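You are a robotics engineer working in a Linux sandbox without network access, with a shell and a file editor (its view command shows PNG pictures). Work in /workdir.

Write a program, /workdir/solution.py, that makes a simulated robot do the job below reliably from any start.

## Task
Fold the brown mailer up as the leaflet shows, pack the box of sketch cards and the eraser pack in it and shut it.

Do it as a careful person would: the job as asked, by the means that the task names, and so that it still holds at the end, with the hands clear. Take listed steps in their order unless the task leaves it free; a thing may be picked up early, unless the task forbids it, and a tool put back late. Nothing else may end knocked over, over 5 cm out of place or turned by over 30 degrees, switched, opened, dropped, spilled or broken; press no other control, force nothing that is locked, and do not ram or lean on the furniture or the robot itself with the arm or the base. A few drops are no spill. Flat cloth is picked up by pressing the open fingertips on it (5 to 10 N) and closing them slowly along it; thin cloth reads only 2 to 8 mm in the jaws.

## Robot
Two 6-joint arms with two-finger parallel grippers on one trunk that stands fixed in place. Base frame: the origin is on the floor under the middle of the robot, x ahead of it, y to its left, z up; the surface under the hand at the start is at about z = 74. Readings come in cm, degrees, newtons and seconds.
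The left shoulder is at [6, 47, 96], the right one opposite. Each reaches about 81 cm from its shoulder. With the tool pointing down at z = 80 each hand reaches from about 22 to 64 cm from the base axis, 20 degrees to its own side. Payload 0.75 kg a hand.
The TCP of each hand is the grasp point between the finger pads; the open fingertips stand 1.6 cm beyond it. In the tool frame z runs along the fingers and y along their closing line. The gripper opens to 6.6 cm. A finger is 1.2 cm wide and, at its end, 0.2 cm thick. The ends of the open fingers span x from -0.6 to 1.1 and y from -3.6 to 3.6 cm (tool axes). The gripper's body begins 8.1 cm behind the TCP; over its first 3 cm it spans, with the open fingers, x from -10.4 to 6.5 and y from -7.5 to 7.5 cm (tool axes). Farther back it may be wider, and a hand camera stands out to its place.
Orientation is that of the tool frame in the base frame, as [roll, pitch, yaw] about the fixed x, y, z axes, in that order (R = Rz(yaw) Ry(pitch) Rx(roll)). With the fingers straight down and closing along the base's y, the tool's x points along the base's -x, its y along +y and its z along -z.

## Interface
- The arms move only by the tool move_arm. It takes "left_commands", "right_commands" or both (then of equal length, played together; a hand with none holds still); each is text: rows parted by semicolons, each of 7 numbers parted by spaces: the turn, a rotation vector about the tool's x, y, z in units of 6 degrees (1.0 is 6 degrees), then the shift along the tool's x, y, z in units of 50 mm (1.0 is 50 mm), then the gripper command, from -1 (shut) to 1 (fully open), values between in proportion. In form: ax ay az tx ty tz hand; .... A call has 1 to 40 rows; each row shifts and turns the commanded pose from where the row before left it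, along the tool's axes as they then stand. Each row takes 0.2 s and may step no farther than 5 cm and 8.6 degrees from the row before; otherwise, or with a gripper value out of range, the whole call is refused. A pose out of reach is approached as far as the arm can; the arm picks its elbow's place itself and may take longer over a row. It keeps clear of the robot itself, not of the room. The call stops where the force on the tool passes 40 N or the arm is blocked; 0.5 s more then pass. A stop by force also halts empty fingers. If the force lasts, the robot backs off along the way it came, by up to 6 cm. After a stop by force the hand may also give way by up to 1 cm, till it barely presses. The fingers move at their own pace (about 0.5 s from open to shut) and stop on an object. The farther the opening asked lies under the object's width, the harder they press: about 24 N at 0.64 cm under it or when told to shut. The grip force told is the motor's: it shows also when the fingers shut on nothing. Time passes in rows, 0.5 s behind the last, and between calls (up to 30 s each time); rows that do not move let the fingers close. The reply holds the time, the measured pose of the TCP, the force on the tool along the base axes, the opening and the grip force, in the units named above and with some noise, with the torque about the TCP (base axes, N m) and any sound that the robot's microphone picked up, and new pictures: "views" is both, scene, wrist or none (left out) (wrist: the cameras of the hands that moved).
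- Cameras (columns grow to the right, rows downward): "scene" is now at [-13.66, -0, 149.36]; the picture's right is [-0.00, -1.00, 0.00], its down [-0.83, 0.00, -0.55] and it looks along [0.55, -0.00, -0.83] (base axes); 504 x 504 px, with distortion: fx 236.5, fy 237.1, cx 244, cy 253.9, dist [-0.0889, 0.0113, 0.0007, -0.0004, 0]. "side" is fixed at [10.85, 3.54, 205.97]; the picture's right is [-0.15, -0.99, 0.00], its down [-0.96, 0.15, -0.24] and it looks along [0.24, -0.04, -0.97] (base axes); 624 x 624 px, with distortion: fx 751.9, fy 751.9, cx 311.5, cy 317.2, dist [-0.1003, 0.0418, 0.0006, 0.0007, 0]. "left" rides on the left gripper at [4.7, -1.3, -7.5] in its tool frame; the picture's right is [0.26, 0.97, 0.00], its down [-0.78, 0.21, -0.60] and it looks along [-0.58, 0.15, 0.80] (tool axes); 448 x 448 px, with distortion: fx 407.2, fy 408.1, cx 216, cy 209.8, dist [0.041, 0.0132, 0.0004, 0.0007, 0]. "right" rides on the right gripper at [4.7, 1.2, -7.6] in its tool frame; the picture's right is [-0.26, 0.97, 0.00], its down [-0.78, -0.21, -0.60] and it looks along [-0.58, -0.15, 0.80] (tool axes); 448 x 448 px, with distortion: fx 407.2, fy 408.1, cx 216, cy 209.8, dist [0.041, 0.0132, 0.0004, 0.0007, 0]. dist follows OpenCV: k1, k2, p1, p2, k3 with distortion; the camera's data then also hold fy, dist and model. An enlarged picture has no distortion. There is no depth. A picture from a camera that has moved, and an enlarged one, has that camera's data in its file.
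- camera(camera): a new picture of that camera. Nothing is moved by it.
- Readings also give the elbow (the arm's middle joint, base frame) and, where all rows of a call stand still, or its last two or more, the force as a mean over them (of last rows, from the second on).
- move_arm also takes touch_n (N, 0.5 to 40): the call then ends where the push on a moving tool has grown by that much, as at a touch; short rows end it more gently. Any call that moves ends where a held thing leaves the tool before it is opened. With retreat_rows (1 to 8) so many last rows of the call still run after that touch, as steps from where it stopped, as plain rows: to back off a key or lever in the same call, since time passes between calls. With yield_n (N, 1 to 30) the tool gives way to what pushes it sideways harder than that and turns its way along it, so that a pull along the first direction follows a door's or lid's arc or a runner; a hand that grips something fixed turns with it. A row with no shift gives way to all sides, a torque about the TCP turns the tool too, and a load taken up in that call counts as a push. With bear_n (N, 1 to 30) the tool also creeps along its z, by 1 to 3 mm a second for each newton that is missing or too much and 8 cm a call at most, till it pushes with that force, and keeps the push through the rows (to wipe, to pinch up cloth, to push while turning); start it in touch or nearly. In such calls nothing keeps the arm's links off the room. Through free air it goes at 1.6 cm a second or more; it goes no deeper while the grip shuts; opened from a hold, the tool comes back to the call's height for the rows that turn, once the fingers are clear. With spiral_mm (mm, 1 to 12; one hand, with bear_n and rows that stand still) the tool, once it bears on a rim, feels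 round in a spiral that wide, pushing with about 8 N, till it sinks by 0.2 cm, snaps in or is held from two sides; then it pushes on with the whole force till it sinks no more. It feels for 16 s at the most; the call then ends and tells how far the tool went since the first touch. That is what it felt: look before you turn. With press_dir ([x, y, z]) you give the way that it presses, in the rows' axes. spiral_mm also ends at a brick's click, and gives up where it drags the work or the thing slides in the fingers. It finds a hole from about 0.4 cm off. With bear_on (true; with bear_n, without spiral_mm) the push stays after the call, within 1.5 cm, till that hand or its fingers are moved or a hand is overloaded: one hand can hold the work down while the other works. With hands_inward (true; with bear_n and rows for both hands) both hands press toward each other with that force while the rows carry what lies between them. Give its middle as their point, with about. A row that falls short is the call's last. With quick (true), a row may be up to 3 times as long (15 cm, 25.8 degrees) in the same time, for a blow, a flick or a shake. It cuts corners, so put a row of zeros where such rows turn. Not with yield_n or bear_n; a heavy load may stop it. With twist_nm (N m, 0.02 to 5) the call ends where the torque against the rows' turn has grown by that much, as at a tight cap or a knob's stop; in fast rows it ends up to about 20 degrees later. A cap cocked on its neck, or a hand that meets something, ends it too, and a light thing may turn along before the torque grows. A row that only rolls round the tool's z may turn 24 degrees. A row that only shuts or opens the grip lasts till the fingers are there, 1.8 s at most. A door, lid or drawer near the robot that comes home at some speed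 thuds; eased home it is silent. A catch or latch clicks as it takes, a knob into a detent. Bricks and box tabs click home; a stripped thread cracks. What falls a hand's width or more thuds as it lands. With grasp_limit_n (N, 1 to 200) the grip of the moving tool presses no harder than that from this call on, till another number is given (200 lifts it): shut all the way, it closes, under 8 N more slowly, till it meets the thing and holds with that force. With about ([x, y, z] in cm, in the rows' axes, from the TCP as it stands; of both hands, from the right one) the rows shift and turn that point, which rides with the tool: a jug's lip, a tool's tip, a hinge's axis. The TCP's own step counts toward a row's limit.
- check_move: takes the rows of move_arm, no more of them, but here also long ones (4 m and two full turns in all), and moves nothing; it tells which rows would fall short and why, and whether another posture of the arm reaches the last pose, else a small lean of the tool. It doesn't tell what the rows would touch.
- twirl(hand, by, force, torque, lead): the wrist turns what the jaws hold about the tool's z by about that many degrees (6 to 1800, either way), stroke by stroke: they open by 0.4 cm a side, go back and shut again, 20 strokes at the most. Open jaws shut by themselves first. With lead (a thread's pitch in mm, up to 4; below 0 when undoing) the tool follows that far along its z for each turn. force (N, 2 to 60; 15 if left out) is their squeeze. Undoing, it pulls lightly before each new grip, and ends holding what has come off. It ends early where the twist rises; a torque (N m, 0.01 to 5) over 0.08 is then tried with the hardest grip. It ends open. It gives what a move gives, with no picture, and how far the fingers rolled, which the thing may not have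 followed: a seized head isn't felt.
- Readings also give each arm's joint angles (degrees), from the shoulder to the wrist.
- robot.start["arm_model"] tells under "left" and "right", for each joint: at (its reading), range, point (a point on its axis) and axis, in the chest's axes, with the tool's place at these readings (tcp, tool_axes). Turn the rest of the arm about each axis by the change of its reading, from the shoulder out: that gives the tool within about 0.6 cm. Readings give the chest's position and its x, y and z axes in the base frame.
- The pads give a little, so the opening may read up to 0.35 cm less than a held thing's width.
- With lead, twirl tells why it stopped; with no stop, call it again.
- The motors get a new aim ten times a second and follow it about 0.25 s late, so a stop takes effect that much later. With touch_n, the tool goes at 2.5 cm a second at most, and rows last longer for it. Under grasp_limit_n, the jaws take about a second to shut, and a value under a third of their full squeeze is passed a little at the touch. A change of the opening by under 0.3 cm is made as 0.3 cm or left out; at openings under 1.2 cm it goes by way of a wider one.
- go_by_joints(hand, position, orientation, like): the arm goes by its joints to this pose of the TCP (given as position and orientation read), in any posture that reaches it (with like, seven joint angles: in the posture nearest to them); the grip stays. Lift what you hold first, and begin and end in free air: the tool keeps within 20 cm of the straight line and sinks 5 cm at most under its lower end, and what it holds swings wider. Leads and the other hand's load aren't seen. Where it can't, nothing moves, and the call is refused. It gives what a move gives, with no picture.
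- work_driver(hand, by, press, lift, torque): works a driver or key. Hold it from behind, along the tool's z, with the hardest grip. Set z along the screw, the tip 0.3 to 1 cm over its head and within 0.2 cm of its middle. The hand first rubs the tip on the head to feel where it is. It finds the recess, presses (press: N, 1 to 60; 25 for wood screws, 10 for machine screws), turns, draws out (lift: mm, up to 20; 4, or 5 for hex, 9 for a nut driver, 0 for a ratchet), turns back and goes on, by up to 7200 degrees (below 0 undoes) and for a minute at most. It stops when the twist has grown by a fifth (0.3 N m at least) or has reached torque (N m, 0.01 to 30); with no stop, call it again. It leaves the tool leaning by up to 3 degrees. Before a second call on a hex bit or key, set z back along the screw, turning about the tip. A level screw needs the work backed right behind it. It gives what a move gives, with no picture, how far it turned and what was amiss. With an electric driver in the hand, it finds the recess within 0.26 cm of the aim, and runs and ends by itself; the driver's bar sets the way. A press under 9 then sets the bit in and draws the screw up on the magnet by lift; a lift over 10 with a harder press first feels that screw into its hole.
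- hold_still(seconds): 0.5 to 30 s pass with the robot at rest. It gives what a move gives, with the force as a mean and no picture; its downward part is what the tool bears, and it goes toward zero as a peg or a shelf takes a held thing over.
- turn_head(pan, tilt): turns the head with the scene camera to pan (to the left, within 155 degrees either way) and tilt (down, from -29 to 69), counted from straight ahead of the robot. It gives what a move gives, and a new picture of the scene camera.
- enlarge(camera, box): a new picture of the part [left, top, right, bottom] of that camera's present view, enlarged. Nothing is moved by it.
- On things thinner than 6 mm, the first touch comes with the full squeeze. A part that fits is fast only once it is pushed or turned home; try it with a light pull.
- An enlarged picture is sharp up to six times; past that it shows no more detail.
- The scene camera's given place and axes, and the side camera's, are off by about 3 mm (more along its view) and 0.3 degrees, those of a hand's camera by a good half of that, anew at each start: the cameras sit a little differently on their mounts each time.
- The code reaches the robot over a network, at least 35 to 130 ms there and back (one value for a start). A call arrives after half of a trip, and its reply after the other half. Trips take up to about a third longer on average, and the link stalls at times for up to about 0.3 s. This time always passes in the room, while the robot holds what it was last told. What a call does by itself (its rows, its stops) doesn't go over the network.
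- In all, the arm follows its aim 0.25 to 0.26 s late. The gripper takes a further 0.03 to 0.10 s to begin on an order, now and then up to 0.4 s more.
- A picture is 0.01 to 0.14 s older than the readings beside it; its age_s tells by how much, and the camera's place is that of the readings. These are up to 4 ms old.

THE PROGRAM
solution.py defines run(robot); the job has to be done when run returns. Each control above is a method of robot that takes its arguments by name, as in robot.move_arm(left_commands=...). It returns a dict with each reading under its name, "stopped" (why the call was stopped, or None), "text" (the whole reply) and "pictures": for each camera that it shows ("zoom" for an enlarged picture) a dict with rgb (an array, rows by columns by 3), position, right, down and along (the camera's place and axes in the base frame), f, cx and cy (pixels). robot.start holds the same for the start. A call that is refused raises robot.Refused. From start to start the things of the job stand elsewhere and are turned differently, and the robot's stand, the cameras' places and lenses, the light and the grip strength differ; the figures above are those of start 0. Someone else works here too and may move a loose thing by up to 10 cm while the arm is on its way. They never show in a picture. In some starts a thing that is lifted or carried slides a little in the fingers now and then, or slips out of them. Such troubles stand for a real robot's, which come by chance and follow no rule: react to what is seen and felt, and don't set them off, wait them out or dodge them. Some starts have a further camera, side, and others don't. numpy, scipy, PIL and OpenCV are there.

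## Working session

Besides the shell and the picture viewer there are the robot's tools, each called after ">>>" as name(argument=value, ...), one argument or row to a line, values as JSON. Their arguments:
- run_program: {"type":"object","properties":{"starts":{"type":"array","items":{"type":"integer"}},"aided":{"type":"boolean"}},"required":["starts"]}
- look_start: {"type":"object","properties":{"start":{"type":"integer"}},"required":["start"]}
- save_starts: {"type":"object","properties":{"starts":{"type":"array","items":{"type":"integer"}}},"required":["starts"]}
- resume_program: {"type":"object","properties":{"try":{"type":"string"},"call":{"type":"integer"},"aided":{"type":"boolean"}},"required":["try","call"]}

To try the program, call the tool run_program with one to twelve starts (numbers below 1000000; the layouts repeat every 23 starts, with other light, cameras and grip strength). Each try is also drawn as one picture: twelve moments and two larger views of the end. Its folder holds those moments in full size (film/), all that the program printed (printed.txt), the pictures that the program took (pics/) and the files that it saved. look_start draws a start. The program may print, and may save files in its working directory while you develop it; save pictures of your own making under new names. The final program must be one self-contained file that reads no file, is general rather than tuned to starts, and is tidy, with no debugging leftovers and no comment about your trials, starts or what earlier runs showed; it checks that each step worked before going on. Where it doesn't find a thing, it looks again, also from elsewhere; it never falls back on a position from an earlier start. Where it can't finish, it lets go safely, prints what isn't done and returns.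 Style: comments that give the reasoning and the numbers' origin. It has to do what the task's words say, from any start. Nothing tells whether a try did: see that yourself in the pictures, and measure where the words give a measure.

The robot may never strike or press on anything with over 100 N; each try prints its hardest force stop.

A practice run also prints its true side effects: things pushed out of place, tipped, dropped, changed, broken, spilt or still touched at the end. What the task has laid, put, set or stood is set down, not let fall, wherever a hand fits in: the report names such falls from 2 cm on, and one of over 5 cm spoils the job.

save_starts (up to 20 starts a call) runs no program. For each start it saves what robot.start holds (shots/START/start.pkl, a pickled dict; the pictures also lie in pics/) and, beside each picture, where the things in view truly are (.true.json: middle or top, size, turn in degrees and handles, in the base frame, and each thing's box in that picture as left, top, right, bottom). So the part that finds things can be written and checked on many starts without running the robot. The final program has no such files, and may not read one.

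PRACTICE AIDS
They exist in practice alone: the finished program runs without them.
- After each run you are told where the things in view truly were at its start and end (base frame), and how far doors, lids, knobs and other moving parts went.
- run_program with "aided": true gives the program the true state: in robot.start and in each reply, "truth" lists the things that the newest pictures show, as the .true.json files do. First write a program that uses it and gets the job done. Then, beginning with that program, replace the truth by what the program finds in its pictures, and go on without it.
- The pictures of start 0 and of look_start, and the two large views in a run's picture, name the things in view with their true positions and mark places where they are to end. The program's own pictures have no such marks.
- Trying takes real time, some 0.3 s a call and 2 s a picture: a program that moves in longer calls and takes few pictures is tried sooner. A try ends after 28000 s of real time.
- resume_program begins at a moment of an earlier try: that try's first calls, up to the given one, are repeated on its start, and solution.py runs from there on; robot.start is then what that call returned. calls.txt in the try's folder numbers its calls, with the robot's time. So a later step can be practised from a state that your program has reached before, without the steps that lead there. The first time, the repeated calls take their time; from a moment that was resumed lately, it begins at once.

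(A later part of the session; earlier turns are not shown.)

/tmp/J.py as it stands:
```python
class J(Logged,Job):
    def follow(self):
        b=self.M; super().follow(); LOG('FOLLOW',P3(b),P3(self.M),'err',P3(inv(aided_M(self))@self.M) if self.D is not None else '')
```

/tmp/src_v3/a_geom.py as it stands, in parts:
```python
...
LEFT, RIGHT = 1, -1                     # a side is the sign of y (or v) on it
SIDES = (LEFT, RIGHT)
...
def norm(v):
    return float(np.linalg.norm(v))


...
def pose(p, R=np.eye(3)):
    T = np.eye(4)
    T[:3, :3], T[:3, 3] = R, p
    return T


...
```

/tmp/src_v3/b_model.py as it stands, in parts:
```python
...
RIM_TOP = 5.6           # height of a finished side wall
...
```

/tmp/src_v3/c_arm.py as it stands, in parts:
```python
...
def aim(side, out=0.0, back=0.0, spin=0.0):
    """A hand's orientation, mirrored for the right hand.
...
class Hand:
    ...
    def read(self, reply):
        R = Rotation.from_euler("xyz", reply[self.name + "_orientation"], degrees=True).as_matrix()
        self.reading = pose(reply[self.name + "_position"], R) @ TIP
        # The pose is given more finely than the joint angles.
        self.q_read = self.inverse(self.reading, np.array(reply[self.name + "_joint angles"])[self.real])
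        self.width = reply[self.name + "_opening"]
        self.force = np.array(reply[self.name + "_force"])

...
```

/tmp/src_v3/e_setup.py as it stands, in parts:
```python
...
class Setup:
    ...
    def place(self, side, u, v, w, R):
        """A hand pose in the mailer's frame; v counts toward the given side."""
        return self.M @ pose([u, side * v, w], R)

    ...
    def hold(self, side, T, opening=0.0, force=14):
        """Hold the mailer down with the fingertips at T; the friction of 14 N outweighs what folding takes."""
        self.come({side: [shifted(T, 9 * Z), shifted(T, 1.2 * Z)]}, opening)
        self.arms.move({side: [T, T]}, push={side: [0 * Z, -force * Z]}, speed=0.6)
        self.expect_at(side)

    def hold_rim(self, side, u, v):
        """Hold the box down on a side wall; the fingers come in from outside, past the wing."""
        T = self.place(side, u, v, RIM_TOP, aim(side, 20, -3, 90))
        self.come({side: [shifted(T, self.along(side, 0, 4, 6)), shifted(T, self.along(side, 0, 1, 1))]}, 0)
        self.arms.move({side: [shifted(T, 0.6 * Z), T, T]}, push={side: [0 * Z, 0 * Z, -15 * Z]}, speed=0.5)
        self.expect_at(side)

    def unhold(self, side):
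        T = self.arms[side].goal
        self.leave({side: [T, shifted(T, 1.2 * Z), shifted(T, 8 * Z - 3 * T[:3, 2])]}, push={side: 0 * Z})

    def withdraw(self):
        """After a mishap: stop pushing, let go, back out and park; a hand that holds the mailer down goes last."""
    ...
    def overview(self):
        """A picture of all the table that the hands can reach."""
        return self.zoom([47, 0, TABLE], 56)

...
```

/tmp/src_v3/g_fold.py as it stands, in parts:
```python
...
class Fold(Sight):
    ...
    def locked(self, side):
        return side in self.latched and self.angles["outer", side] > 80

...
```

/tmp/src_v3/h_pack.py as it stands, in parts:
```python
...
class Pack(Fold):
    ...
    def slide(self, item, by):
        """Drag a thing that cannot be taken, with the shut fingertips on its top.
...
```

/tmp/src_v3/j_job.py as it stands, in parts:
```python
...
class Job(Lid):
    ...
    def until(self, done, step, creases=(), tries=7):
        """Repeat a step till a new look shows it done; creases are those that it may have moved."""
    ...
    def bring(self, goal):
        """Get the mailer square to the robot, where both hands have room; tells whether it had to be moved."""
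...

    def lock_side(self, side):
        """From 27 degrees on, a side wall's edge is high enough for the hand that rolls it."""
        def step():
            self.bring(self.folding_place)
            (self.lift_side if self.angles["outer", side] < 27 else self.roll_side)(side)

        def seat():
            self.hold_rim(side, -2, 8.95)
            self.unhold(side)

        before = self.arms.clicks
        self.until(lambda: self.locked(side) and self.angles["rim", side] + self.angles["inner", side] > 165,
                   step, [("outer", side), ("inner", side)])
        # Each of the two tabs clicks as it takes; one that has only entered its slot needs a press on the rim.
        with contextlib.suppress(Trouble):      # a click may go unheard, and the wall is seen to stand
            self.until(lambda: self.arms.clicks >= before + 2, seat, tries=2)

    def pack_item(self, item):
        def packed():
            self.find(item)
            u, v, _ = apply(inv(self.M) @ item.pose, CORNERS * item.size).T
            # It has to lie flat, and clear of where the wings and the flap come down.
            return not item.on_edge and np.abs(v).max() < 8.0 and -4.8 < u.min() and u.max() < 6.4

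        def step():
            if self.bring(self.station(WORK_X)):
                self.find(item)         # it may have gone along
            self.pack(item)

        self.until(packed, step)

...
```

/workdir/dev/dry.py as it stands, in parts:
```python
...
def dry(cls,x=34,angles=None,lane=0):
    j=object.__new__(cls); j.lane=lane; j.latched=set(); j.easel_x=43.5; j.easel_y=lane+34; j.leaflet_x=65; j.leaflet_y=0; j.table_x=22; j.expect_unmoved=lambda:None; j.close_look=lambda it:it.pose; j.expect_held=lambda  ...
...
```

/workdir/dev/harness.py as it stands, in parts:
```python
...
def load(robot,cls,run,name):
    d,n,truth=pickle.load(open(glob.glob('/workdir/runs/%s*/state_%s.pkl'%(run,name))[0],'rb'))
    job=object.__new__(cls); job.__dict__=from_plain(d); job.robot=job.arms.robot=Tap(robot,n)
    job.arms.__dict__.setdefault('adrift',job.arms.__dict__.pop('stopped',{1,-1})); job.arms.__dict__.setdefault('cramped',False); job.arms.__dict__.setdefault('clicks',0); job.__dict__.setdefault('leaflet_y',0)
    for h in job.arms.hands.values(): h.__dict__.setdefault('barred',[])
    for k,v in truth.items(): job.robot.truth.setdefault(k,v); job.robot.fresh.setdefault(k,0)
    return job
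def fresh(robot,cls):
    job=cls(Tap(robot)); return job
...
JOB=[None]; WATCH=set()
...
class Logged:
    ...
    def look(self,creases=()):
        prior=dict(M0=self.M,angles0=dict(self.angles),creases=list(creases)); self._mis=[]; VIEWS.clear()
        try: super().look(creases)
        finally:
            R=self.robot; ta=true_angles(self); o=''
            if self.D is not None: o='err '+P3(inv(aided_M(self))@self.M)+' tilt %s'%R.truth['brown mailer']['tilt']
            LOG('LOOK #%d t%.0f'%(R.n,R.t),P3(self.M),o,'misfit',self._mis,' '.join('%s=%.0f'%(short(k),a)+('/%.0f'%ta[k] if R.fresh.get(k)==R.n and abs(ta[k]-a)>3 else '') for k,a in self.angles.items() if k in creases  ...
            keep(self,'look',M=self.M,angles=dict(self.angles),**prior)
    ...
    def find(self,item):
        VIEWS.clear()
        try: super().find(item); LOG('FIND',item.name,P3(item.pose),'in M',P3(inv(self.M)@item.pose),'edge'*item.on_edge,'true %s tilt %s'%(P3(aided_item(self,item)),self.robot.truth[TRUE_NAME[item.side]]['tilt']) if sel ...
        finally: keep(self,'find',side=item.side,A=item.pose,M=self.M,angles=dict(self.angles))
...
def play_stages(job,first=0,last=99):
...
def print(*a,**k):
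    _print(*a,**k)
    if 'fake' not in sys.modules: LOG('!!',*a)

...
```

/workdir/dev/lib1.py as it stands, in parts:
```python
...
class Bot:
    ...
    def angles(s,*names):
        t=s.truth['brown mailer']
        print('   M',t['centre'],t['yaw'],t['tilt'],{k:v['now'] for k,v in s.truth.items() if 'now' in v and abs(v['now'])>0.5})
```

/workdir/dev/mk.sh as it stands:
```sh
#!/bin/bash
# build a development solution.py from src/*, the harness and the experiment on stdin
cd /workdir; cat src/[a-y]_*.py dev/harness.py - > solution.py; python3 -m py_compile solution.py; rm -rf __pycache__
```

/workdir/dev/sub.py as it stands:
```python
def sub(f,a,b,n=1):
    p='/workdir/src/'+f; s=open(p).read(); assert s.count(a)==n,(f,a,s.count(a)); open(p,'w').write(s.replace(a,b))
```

```bash
cd /workdir; grep -n "^def load" -A16 dev/harness.py | head -40; (cat /tmp/J.py; cat <<'EOF'
def run(robot):
    j=load(robot,J,'101_start41','s11'); JOB[0]=j
    def show(w):
        j.overview(); t=j.robot.truth
        print(w,' '.join('%s=%.1f'%(k,t[k]['now']) for k in [('rim',1),('rim',-1),('inner',1),('inner',-1),'lid','tuck']))
    show('before')
    for s in SIDES:
        j.hold_rim(s,-2,8.85); show('held'); j.unhold(s); show('after')
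    j.robot.hold_still(seconds=30); show('30 s later')
EOF
) | dev/mk.sh
```

```text
58:def load(robot,cls,run,name):
59-    d,n,truth=pickle.load(open(glob.glob('/workdir/runs/%s*/state_%s.pkl'%(run,name))[0],'rb'))
60-    job=object.__new__(cls); job.__dict__=from_plain(d); job.robot=job.arms.robot=Tap(robot,n)
61-    job.arms.__dict__.setdefault('adrift',job.arms.__dict__.pop('stopped',{1,-1})); job.arms.__dict__.setdefault('cramped',False); job.arms.__dict__.setdefault('clicks',0); job.__dict__.setdefault('leaflet_y',0)
62-    for h in job.arms.hands.values(): h.__dict__.setdefault('barred',[])
63-    for k,v in truth.items(): job.robot.truth.setdefault(k,v); job.robot.fresh.setdefault(k,0)
64-    return job
65-def fresh(robot,cls):
66-    job=cls(Tap(robot)); return job
67-T_=T
68-def noted(job,angles): return lambda f:f
69-def Q(job,s,label=''):
70-    h=job.arms[s]; LOG('  q',label,h.q_read.astype(int),'err',h.q_goal-h.q_read,'way',h.way.round(0).astype(int),'lag',h.lag,'F',h.force)
71-def truth_pose(job):
72-    R=job.robot; A=[];B=[]; F=panel_frames(true_angles(job))
73-    for k,t in R.truth.items():
74-        if 'pivot' in t and R.fresh[k]==R.n and k in PANELS and (PANELS[k].parent=='floor' or k[0] in('rim','inner') and abs(R.truth.get(('outer',k[1]),{}).get('now',99))<5):
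--
170:def load_at(robot,cls,run,name,n):
171-    """the job as it was after the look that ended at call n"""
172-    job=load(robot,cls,run,name); f=open(glob.glob('/workdir/runs/%s*/data2.pkl'%run)[0],'rb')
173-    while True:
174-        r=pickle.load(f)
175-        if r['kind']=='look' and r['n']==n: break
176-    job.M,job.angles=r['M'],r['angles']; job.robot.n=n
177-    s=job.robot._r.hold_still(seconds=0.5)
178-    for h in job.arms.hands.values(): h.read(s); h.opening=h.width; h.adopt(h.forward(h.q_read+h.sag))
179-    return job
```

>>> resume_program(
  try="101_start41",
  call=353,
  aided=true,
)

```text
start 41: the program ran to its end; ended at 1055 s after 16 calls; force stops 0; side effects: none; picture: runs/102_start41/film.png
truly, at the start (base frame, cm): brown mailer middle [38.5, -15.8, 74.1], turned -83.0 degrees; box of sketch cards middle [54.2, -39.5, 74.9], turned -97.0 degrees; brown mailer inside top [38.9, -15.7, 74.3], turned -83.0 degrees; eraser pack middle [42.2, 10.2, 74.9], turned -156.0 degrees; brown mailer left inner wall middle [36.3, 2.0, 74.1], turned to 0.0 degrees (shut 90.0, open 0.0); brown mailer left wall top middle [36.6, -0.9, 74.1], turned to 0.0 degrees (shut 90.0, open 0.0); brown mailer left outer wall middle [37.0, -3.9, 74.1], turned to -0.0 degrees (shut 90.0, open 0.0); brown mailer left front ear middle [28.7, -5.4, 74.1], turned to -0.0 degrees (shut 90.0, open 0.0); brown mailer left back ear middle [45.4, -3.3, 74.1], turned to 0.0 degrees (shut 90.0, open 0.0); brown mailer right inner wall middle [40.7, -33.6, 74.1], turned to 0.0 degrees (shut 90.0, open 0.0); brown mailer right wall top middle [40.4, -30.7, 74.1], turned to 0.0 degrees (shut 90.0, open 0.0); brown mailer right outer wall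 middle [40.0, -27.7, 74.1], turned to -0.0 degrees (shut 90.0, open 0.0); brown mailer right front ear middle [31.6, -28.3, 74.1], turned to -0.0 degrees (shut 90.0, open 0.0); brown mailer right back ear middle [48.3, -26.2, 74.1], turned to 0.0 degrees (shut 90.0, open 0.0); brown mailer front wall middle [30.0, -16.9, 74.1], turned to 0.0 degrees (shut 90.0, open 0.0); brown mailer left lid wing middle [54.2, -3.6, 74.1], turned to 0.0 degrees (shut 90.0, open 0.0)
truly, at the end (base frame, cm): brown mailer middle [47.4, -1.3, 74.1], turned -89.0 degrees; box of sketch cards middle [47.2, -4.0, 75.2], turned 1.0 degrees; brown mailer inside top [47.8, -1.3, 74.3], turned -89.0 degrees; eraser pack middle [46.4, 2.3, 75.2], turned 1.0 degrees; stump cup middle [39.0, 31.0, 77.0], turned -80.0 degrees; board clip middle [50.8, 24.5, 77.9], turned -90.0 degrees; board clip middle [50.8, 32.5, 77.9], turned -90.0 degrees; brown mailer right wall top middle [47.6, -10.3, 79.5], turned to 80.3 degrees (shut 90.0, open 0.0); drawing board middle [58.0, 28.5, 82.2], turned -90.0 degrees; brown mailer right front ear middle [44.3, -10.4, 76.7], turned to 89.5 degrees (shut 90.0, open 0.0); brown mailer left wall top middle [47.2, 7.7, 79.5], turned to 80.4 degrees (shut 90.0, open 0.0); brown mailer right outer wall middle [47.6, -10.6, 76.8], turned to 89.6 degrees (shut 90.0, open 0.0); brown mailer right lid wing middle [47.6, -9.5, 77.3], turned to 88.6 degrees (shut 90.0, open 0.0); brown mailer right inner wall middle [47.6, -9.9, 77.0], turned to 99.0 degrees (shut 90.0, open 0.0); brown mailer left front ear middle [43.9, 7.7, 76.7], turned to 89.5 degrees (shut 90.0, open 0.0); board holder middle [54.0, 28.5, 76.0], turned -90.0 degrees
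truly, parts that move: brown mailer left inner wall turns from 90 (shut) to 0 (open) degrees: 0 at the start, 0 to 113.5 on the way, 99.6 at the end; brown mailer left wall top turns from 90 (shut) to 0 (open) degrees: 0 at the start, -0.1 to 98.8 on the way, 80.4 at the end; brown mailer left outer wall turns from 90 (shut) to 0 (open) degrees: -0 at the start, -0 to 90.5 on the way, 89.7 at the end; brown mailer left front ear turns from 90 (shut) to 0 (open) degrees: -0 at the start, -46 to 172 on the way, 89.5 at the end; brown mailer left back ear turns from 90 (shut) to 0 (open) degrees: 0 at the start, -47.5 to 172 on the way, 89.5 at the end; brown mailer right inner wall turns from 90 (shut) to 0 (open) degrees: 0 at the start, 0 to 110.8 on the way, 99 at the end; brown mailer right wall top turns from 90 (shut) to 0 (open) degrees: 0 at the start, 0 to 99.3 on the way, 80.3 at the end; brown mailer right outer wall turns from 90 (shut) to 0 (open) degrees: -0 at the start, -0 to 90.5 on the way, 89.6 at the end
before ('rim', 1)=80.0 ('rim', -1)=80.1 ('inner', 1)=99.6 ('inner', -1)=99.0 lid=91.5 tuck=88.0
held ('rim', 1)=80.1 ('rim', -1)=80.1 ('inner', 1)=99.6 ('inner', -1)=99.0 lid=91.5 tuck=88.0
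after ('rim', 1)=80.4 ('rim', -1)=80.1 ('inner', 1)=99.6 ('inner', -1)=99.0 lid=91.5 tuck=88.0
held ('rim', 1)=80.4 ('rim', -1)=80.2 ('inner', 1)=99.6 ('inner', -1)=99.0 lid=91.5 tuck=88.0
after ('rim', 1)=80.4 ('rim', -1)=80.3 ('inner', 1)=99.6 ('inner', -1)=99.0 lid=91.5 tuck=88.0
30 s later ('rim', 1)=80.4 ('rim', -1)=80.3 ('inner', 1)=99.6 ('inner', -1)=99.0 lid=91.5 tuck=88.0
```

```bash
cd /workdir; (cat /tmp/J.py; cat <<'EOF'
def run(robot):
    j=load(robot,J,'101_start41','s11'); JOB[0]=j
    def show(w):
        j.overview(); t=j.robot.truth
        print(w,' '.join('%s=%.1f'%(k,t[k]['now']) for k in [('rim',1),('rim',-1),('inner',1),('inner',-1),'lid','tuck']))
    show('before')
    for s in SIDES:
        j.hold(s,j.place(s,-2,8.95,RIM_TOP,aim(s,-4,-8,90)),force=10); show('held'); j.unhold(s); show('after')
    j.robot.hold_still(seconds=30); show('30 s later')
EOF
) | dev/mk.sh
```

```text
(no output)
```

>>> resume_program(
  try="101_start41",
  call=353,
  aided=true,
)

```text
start 41: the program ran to its end; ended at 1054 s after 16 calls; force stops 0; side effects: none; picture: runs/103_start41/film.png
truly, at the start (base frame, cm): brown mailer middle [38.5, -15.8, 74.1], turned -83.0 degrees; box of sketch cards middle [54.2, -39.5, 74.9], turned -97.0 degrees; brown mailer inside top [38.9, -15.7, 74.3], turned -83.0 degrees; eraser pack middle [42.2, 10.2, 74.9], turned -156.0 degrees; brown mailer left inner wall middle [36.3, 2.0, 74.1], turned to 0.0 degrees (shut 90.0, open 0.0); brown mailer left wall top middle [36.6, -0.9, 74.1], turned to 0.0 degrees (shut 90.0, open 0.0); brown mailer left outer wall middle [37.0, -3.9, 74.1], turned to -0.0 degrees (shut 90.0, open 0.0); brown mailer left front ear middle [28.7, -5.4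, 74.1], turned to -0.0 degrees (shut 90.0, open 0.0); brown mailer left back ear middle [45.4, -3.3, 74.1], turned to 0.0 degrees (shut 90.0, open 0.0); brown mailer right inner wall middle [40.7, -33.6, 74.1], turned to 0.0 degrees (shut 90.0, open 0.0); brown mailer right wall top middle [40.4, -30.7, 74.1], turned to 0.0 degrees (shut 90.0, open 0.0); brown mailer right outer wall middle [40.0, -27.7, 74.1], turned to -0.0 degrees (shut 90.0, open 0.0); brown mailer right front ear middle [31.6, -28.3, 74.1], turned to -0.0 degrees (shut 90.0, open 0.0); brown mailer right back ear middle [48.3, -26.2, 74.1], turned to 0.0 degrees (shut 90.0, open 0.0); brown mailer front wall middle [30.0, -16.9, 74.1], turned to 0.0 degrees (shut 90.0, open 0.0); brown mailer left lid wing middle [54.2, -3.6, 74.1], turned to 0.0 degrees (shut 90.0, open 0.0)
truly, at the end (base frame, cm): stump cup middle [39.0, 31.0, 77.0], turned -80.0 degrees; board clip middle [50.8, 24.5, 77.9], turned -90.0 degrees; board clip middle [50.8, 32.5, 77.9], turned -90.0 degrees; brown mailer right wall top middle [47.6, -10.3, 79.5], turned to 86.9 degrees (shut 90.0, open 0.0); drawing board middle [58.0, 28.5, 82.2], turned -90.0 degrees; brown mailer left wall top middle [47.2, 7.7, 79.5], turned to 86.0 degrees (shut 90.0, open 0.0); brown mailer right outer wall middle [47.6, -10.7, 76.8], turned to 89.5 degrees (shut 90.0, open 0.0); brown mailer right lid wing middle [47.6, -9.6, 77.3], turned to 87.4 degrees (shut 90.0, open 0.0); brown mailer right inner wall middle [47.6, -10.0, 76.9], turned to 93.6 degrees (shut 90.0, open 0.0); board holder middle [54.0, 28.5, 76.0], turned -90.0 degrees; brown mailer left outer wall middle [47.2, 8.0, 76.8], turned to 89.5 degrees (shut 90.0,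 open 0.0); brown mailer left inner wall middle [47.2, 7.4, 76.9], turned to 94.5 degrees (shut 90.0, open 0.0); pencil ledge middle [31.5, 53.0, 75.1], turned -90.0 degrees; brown mailer front wall middle [41.5, -1.4, 76.8], turned to 89.4 degrees (shut 90.0, open 0.0); brown mailer lid middle [47.5, -1.3, 79.2], turned to 91.5 degrees (shut 90.0, open 0.0); easel base middle [45.5, 55.0, 75.0], turned -90.0 degrees
truly, parts that move: brown mailer left inner wall turns from 90 (shut) to 0 (open) degrees: 0 at the start, 0 to 99.6 on the way, 94.5 at the end; brown mailer left wall top turns from 90 (shut) to 0 (open) degrees: 0 at the start, 0 to 86 on the way, 86 at the end; brown mailer left outer wall turns from 90 (shut) to 0 (open) degrees: -0 at the start, -0 to 90.5 on the way, 89.5 at the end; brown mailer left front ear turns from 90 (shut) to 0 (open) degrees: -0 at the start, -0 to 90 on the way, 89.5 at the end; brown mailer left back ear turns from 90 (shut) to 0 (open) degrees: 0 at the start, 0 to 0 on the way, 0 at the end; brown mailer right inner wall turns from 90 (shut) to 0 (open) degrees: 0 at the start, 0 to 99 on the way, 93.6 at the end; brown mailer right wall top turns from 90 (shut) to 0 (open) degrees: 0 at the start, 0 to 86.9 on the way, 86.9 at the end; brown mailer right outer wall turns from 90 (shut) to 0 (open) degrees: -0 at the start, -0 to 90.4 on the way, 89.5 at the end
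before ('rim', 1)=80.0 ('rim', -1)=80.1 ('inner', 1)=99.6 ('inner', -1)=99.0 lid=91.5 tuck=88.0
held ('rim', 1)=85.6 ('rim', -1)=80.1 ('inner', 1)=94.9 ('inner', -1)=99.0 lid=91.5 tuck=88.0
after ('rim', 1)=86.0 ('rim', -1)=80.1 ('inner', 1)=94.5 ('inner', -1)=99.0 lid=91.5 tuck=88.0
held ('rim', 1)=86.0 ('rim', -1)=86.3 ('inner', 1)=94.5 ('inner', -1)=94.2 lid=91.5 tuck=88.0
after ('rim', 1)=86.0 ('rim', -1)=86.9 ('inner', 1)=94.5 ('inner', -1)=93.6 lid=91.5 tuck=88.0
30 s later ('rim', 1)=86.0 ('rim', -1)=86.9 ('inner', 1)=94.5 ('inner', -1)=93.6 lid=91.5 tuck=88.0
```

```bash
cd /workdir; python3 - <<'EOF'
exec(open('dev/sub.py').read())
s=open('src/j_job.py').read()
a=s.index('    def lock_side(self, side):'); b=s.index('    def pack_item')
s=s[:a]+'''    def lock_side(self, side):
        """From 27 degrees on, a side wall's edge is high enough for the hand that rolls it."""
        presses, clicks = 0, self.arms.clicks

        def rolled():
            return self.locked(side) and self.angles["rim", side] + self.angles["inner", side] > 165

        def home():
            """Each of the two tabs clicks as it takes; where that was not heard, the rim is pressed once more."""
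            return rolled() and presses >= (1 if self.arms.clicks >= clicks + 2 else 2)

        def step():
            nonlocal presses
            self.bring(self.folding_place)
            if rolled():
                self.press_rim(side)
                presses += 1
            else:
                (self.lift_side if self.angles["outer", side] < 27 else self.roll_side)(side)

        self.until(home, step, [("outer", side), ("inner", side)], tries=9)

'''+s[b:]
open('src/j_job.py','w').write(s)
s=open('src/g_fold.py').read().rstrip('\n')+'''

    def press_rim(self, side):
        """Press the tabs a last millimetre into their slots; an upright hand bears on the rim's inner edge."""
        self.hold(side, self.place(side, -2, 8.85, RIM_TOP, aim(side, -4, -12, 90)), force=12)
        self.unhold(side)
        self.angles.update({("rim", side): 87, ("inner", side): 93})


'''
open('src/g_fold.py','w').write(s)
EOF
tail -c 500 src/g_fold.py | cat -A | tail -8; head -3 src/h_pack.py; cat dev/easel.py | head -30
python3 dev/dry.py <<'EOF'
A={'front':90,'back':90,'lid':0}
for s in SIDES: A.update({('front ear',s):90,('back ear',s):90,('outer',s):90,('rim',s):80,('inner',s):99})
for x,lane in ((39.5,0),(38.5,-8.5),(41,-10),(37,1.5)):
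  for lid in (0,10):
    for s in SIDES:
        j=dry(Job,x,{**A,'lid':lid},lane); print(x,lane,lid,s); j.press_rim(s)
EOF
```

```text
$
    def press_rim(self, side):$
        """Press the tabs a last millimetre into their slots; an upright hand bears on the rim's inner edge."""$
        self.hold(side, self.place(side, -2, 8.85, RIM_TOP, aim(side, -4, -12, 90)), force=12)$
        self.unhold(side)$
        self.angles.update({("rim", side): 87, ("inner", side): 93})$
$
$
# ---------------------------------------------------------------------------
# Moving the two things that are to be packed
# ---------------------------------------------------------------------------
# clearance of the left arm to the easel, per step; exec'd inside dry.py
def arm_axes(h,q):
    T,pts=np.eye(4),[]
    for axis,point,angle in zip(h.axes,h.points,q-h.at):
        pts.append(apply(T,point)); T=T@about(point,turn(axis,angle))
    return pts[2],pts[4]
def boxes(hx,hy):
    return {'board':([hx+3.7,hy-9.5,74],[hx+4.3,hy+9.5,90]),'holder':([hx-6,hy-10,74],[hx+6,hy+10,78]),'clips':([hx-3.9,hy-5.5,74],[hx-2.5,hy+5.5,79.2]),'cup':([hx-17.1,hy+.4,74],[hx-12.9,hy+4.6,80])}
def bdist(W,lo,hi):
    d=np.maximum(np.array(lo)-W,W-np.array(hi)); return (np.linalg.norm(np.maximum(d,0),axis=1)+np.minimum(d.max(1),0)).min()
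REC=[]
_play=DryArms.play
def play(s,rows,options):
    if LEFT in rows:
        h=s[LEFT]; q=h.q_goal
        fr=[f for f in traceback.extract_stack() if f.name not in('move','play','<module>','logged_move','<lambda>')]
        name='%s<%s'%(fr[-1].name,fr[-2].name) if len(fr)>1 else fr[-1].name if fr else ''
        for r in rows[LEFT]:
            q=h.inverse(r[0],q); e,w=arm_axes(h,q); T=r[0]
            fore=e+(w-e)*np.linspace(0,1,31)[:,None]; neck=w+T[:3,2]*np.linspace(0,9,10)[:,None]
            W=np.vstack([apply(P,fake.PARTS[a]['S'][::3]) for a,P in fake.part_poses(T,r[1]).items() if a!='wrist'])
            REC.append((getattr(s.job,'label','')+' '+name,fore,neck,W))
    return _play(s,rows,options)
DryArms.play=play
def report(hx,hy,lim=3,rf=0,rn=0):
    out={}
    for name,fore,neck,W in REC:
        for b,(lo,hi) in boxes(hx,hy).items():
            for part,P,r in(('fore',fore,rf),('neck',neck,rn),('hand',W,0)):
                d=bdist(P,lo,hi)-r
39.5 0 0 1
39.5 0 0 -1
39.5 0 10 1
come:936<hold [39] l:tuck/rail=-0.2@36 l:lid/rail=0.2@38 l:Wgl/rail=1.0@38
hold:964<press_rim [4] l:lid/rail=0.3@0 l:tuck/rail=0.4@0 l:Wgl/rail=0.4@0
leave:929<unhold [12] l:lid/rail=0.4@0 l:tuck/rail=-0.1@2 l:Wgl/rail=0.4@0
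39.5 0 10 -1
come:936<hold [39] r:tuck/rail=-0.2@36 r:lid/rail=0.2@38 r:Wgr/rail=1.0@38
hold:964<press_rim [4] r:lid/rail=0.3@0 r:tuck/rail=0.4@0 r:Wgr/rail=0.4@0
leave:929<unhold [12] r:lid/rail=0.4@0 r:tuck/rail=-0.1@2 r:Wgr/rail=0.4@0
38.5 -8.5 0 1
38.5 -8.5 0 -1
38.5 -8.5 10 1
come:936<hold [41] l:tuck/rail=-0.2@38 l:lid/rail=0.2@40 l:Wgl/rail=1.0@40
hold:964<press_rim [4] l:lid/rail=0.3@0 l:tuck/rail=0.4@0 l:Wgl/rail=0.4@0
leave:929<unhold [14] l:lid/rail=0.4@0 l:tuck/rail=-0.1@2 l:Wgl/rail=0.4@0
38.5 -8.5 10 -1
come:936<hold [38] r:tuck/rail=0.2@36 r:lid/rail=0.2@36 r:Wgr/rail=1.0@36
hold:964<press_rim [4] r:lid/rail=0.3@0 r:tuck/rail=0.4@0 r:Wgr/rail=0.4@0
leave:929<unhold [10] r:lid/rail=0.4@0 r:tuck/rail=-0.1@2 r:Wgr/rail=0.4@0
41 -10 0 1
come:936<hold [42] l:reach=-0.3@37
leave:929<unhold [15] l:reach=-0.7@4
41 -10 0 -1
41 -10 10 1
come:936<hold [42] l:reach=-0.3@37 l:tuck/rail=0.2@40 l:lid/rail=0.2@40 l:Wgl/rail=1.0@40
hold:964<press_rim [5] l:lid/rail=0.3@0 l:tuck/rail=0.3@0 l:Wgl/rail=0.4@2
leave:929<unhold [15] l:lid/rail=0.4@0 l:tuck/rail=-0.1@2 l:Wgl/rail=0.4@0 l:reach=-0.7@4
41 -10 10 -1
come:936<hold [38] r:tuck/rail=0.2@36 r:lid/rail=0.2@36 r:Wgr/rail=1.0@36
hold:964<press_rim [4] r:lid/rail=0.3@0 r:tuck/rail=0.4@0 r:Wgr/rail=0.4@0
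leave:929<unhold [10] r:lid/rail=0.4@0 r:tuck/rail=-0.1@2 r:Wgr/rail=0.4@0
37 1.5 0 1
37 1.5 0 -1
37 1.5 10 1
come:936<hold [39] l:tuck/rail=-0.2@36 l:lid/rail=0.2@38 l:Wgl/rail=1.0@38
hold:964<press_rim [4] l:lid/rail=0.3@0 l:tuck/rail=0.4@0 l:Wgl/rail=0.4@0
leave:929<unhold [12] l:lid/rail=0.4@0 l:tuck/rail=-0.1@2 l:Wgl/rail=0.4@0
37 1.5 10 -1
come:936<hold [40] r:tuck/rail=0.2@38 r:lid/rail=0.2@38 r:Wgr/rail=1.0@38
hold:964<press_rim [4] r:lid/rail=0.3@0 r:tuck/rail=0.4@0 r:Wgr/rail=0.4@0
leave:929<unhold [12] r:lid/rail=0.4@0 r:tuck/rail=-0.1@2 r:Wgr/rail=0.4@0
```

```bash
cd /workdir; python3 - <<'EOF'
exec(open('dev/sub.py').read())
sub('g_fold.py','self.place(side, -2, 8.85, RIM_TOP, aim(side, -4, -12, 90))','self.place(side, -3, 8.85, RIM_TOP, aim(side, -4, -20, 90))')
EOF
python3 dev/dry.py <<'EOF'
A={'front':90,'back':90,'lid':0}
for s in SIDES: A.update({('front ear',s):90,('back ear',s):90,('outer',s):90,('rim',s):80,('inner',s):99})
for x,lane in ((39.5,0),(38.5,-8.5),(41,-10),(37,1.5)):
  for lid in (0,10):
    for s in SIDES:
        j=dry(Job,x,{**A,'lid':lid},lane); print(x,lane,lid,s); j.press_rim(s)
EOF
cat > /tmp/far.py <<'EOF'
class K(J):
    def clear_away(self,item):
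        tgt=FAR.get((self.key,item.side))
        if tgt:
            for _ in range(2):
                self.find(item); d=np.array([*tgt,74])-item.pose[:3,3]
                if norm(d)<2: break
                try: self.slide(item,d*min(1,7/norm(d)))
                except Trouble as e: print('outward:',e); self.withdraw()
                self.look()
            self.find(item); print('PUT AT',item.name,item.pose[:2,3].round(1))
        J.clear_away(self,item)
FAR={(5,LEFT):(62,37),(9,LEFT):(59.5,25),(4,LEFT):(64.5,19),(21,RIGHT):(70,-33),(11,LEFT):(60.5,36.7),(17,LEFT):(67,16)}
def run(robot):
    j=fresh(robot,K); t=[x for x in robot.start['truth'] if x['name']=='eraser pack'][0]; c=t.get('centre',t.get('middle'))
    LAY={5:(60.4,29.8),9:(53.6,19.8),4:(63.2,11.8),21:(56,12.2),11:(54.8,31),17:(60.8,15.4)}
    j.key=min(LAY,key=lambda k:norm(np.subtract(LAY[k],c[:2]))); print('layout',j.key)
    play_stages(j,0,2)
EOF
(cat /tmp/J.py /tmp/far.py) | dev/mk.sh; grep -n "class Tap" -A26 dev/harness.py | grep -n truth
```

```text
39.5 0 0 1
39.5 0 0 -1
hold:964<press_rim [5] r:limit6=10.0@2
leave:929<unhold [12] r:limit6=10.0@0
39.5 0 10 1
39.5 0 10 -1
hold:964<press_rim [5] r:limit6=10.0@2
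leave:929<unhold [12] r:limit6=10.0@0
38.5 -8.5 0 1
38.5 -8.5 0 -1
hold:964<press_rim [5] r:limit6=8.7@2
leave:929<unhold [10] r:limit6=8.7@0
38.5 -8.5 10 1
38.5 -8.5 10 -1
hold:964<press_rim [5] r:limit6=8.7@2
leave:929<unhold [10] r:limit6=8.7@0
41 -10 0 1
41 -10 0 -1
41 -10 10 1
41 -10 10 -1
37 1.5 0 1
come:936<hold [39] l:limit6=7.3@37
hold:964<press_rim [5] l:limit6=6.3@2
leave:929<unhold [12] l:limit6=6.3@0
37 1.5 0 -1
come:936<hold [40] r:limit6=7.5@38
hold:964<press_rim [5] r:limit6=6.6@2
leave:929<unhold [12] r:limit6=6.6@0
37 1.5 10 1
come:936<hold [39] l:limit6=7.3@37
hold:964<press_rim [5] l:limit6=6.3@2
leave:929<unhold [12] l:limit6=6.3@0
37 1.5 10 -1
come:936<hold [40] r:limit6=7.5@38
hold:964<press_rim [5] r:limit6=6.6@2
leave:929<unhold [12] r:limit6=6.6@0
3:10-        s._r=robot; s.start=robot.start; s.Refused=robot.Refused; s.n=n; s.truth={}; s.fresh={}; s.t=0; s.note(robot.start)
6:13-        for t in r.get('truth') or []:
7:14-            n=t['name'].replace('brown mailer ',''); n=TN.get(n,'tuck' if 'tuck' in n else n); s.truth[n]=t; s.fresh[n]=s.n
11:18-                if l and not l.startswith(('left_','right_','left joints','right joints','t:','chest','head','picture')) and 'it has an f' not in l and 'stops so far' not in l and 'truth' not in l: LOG('   >>',l[:200])
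21:28-    t=job.robot.truth['brown mailer']; return flat_pose(t['centre'][0],t['centre'][1],74.,t['yaw']+90)
22:29-def true_angles(job): return {k:v['now'] for k,v in job.robot.truth.items() if 'now' in v}
```

```bash
cd /workdir; python3 - <<'EOF'
exec(open('dev/sub.py').read())
sub('g_fold.py','aim(side, -4, -20, 90))','aim(side, 0, -20, 78))')
EOF
python3 dev/dry.py <<'EOF'
A={'front':90,'back':90,'lid':0}
print(aim(1,0,-20,78)[:,0], aim(-1,0,-20,78)[:,0], aim(1,-4,-8,90)[:,0])
for s in SIDES: A.update({('front ear',s):90,('back ear',s):90,('outer',s):90,('rim',s):80,('inner',s):99})
for x,lane in ((39.5,0),(38.5,-8.5),(41,-10),(37,1.5)):
  for lid in (0,10):
    for s in SIDES:
        j=dry(Job,x,{**A,'lid':lid},lane); print(x,lane,lid,s); j.press_rim(s)
EOF
(cat /tmp/J.py /tmp/far.py) | dev/mk.sh
```

```text
[-0.2  -0.98 -0.07] [-0.2   0.98 -0.07] [-0.   -1.   -0.07]
39.5 0 0 1
39.5 0 0 -1
39.5 0 10 1
39.5 0 10 -1
38.5 -8.5 0 1
38.5 -8.5 0 -1
38.5 -8.5 10 1
38.5 -8.5 10 -1
41 -10 0 1
41 -10 0 -1
41 -10 10 1
41 -10 10 -1
37 1.5 0 1
37 1.5 0 -1
37 1.5 10 1
37 1.5 10 -1
```

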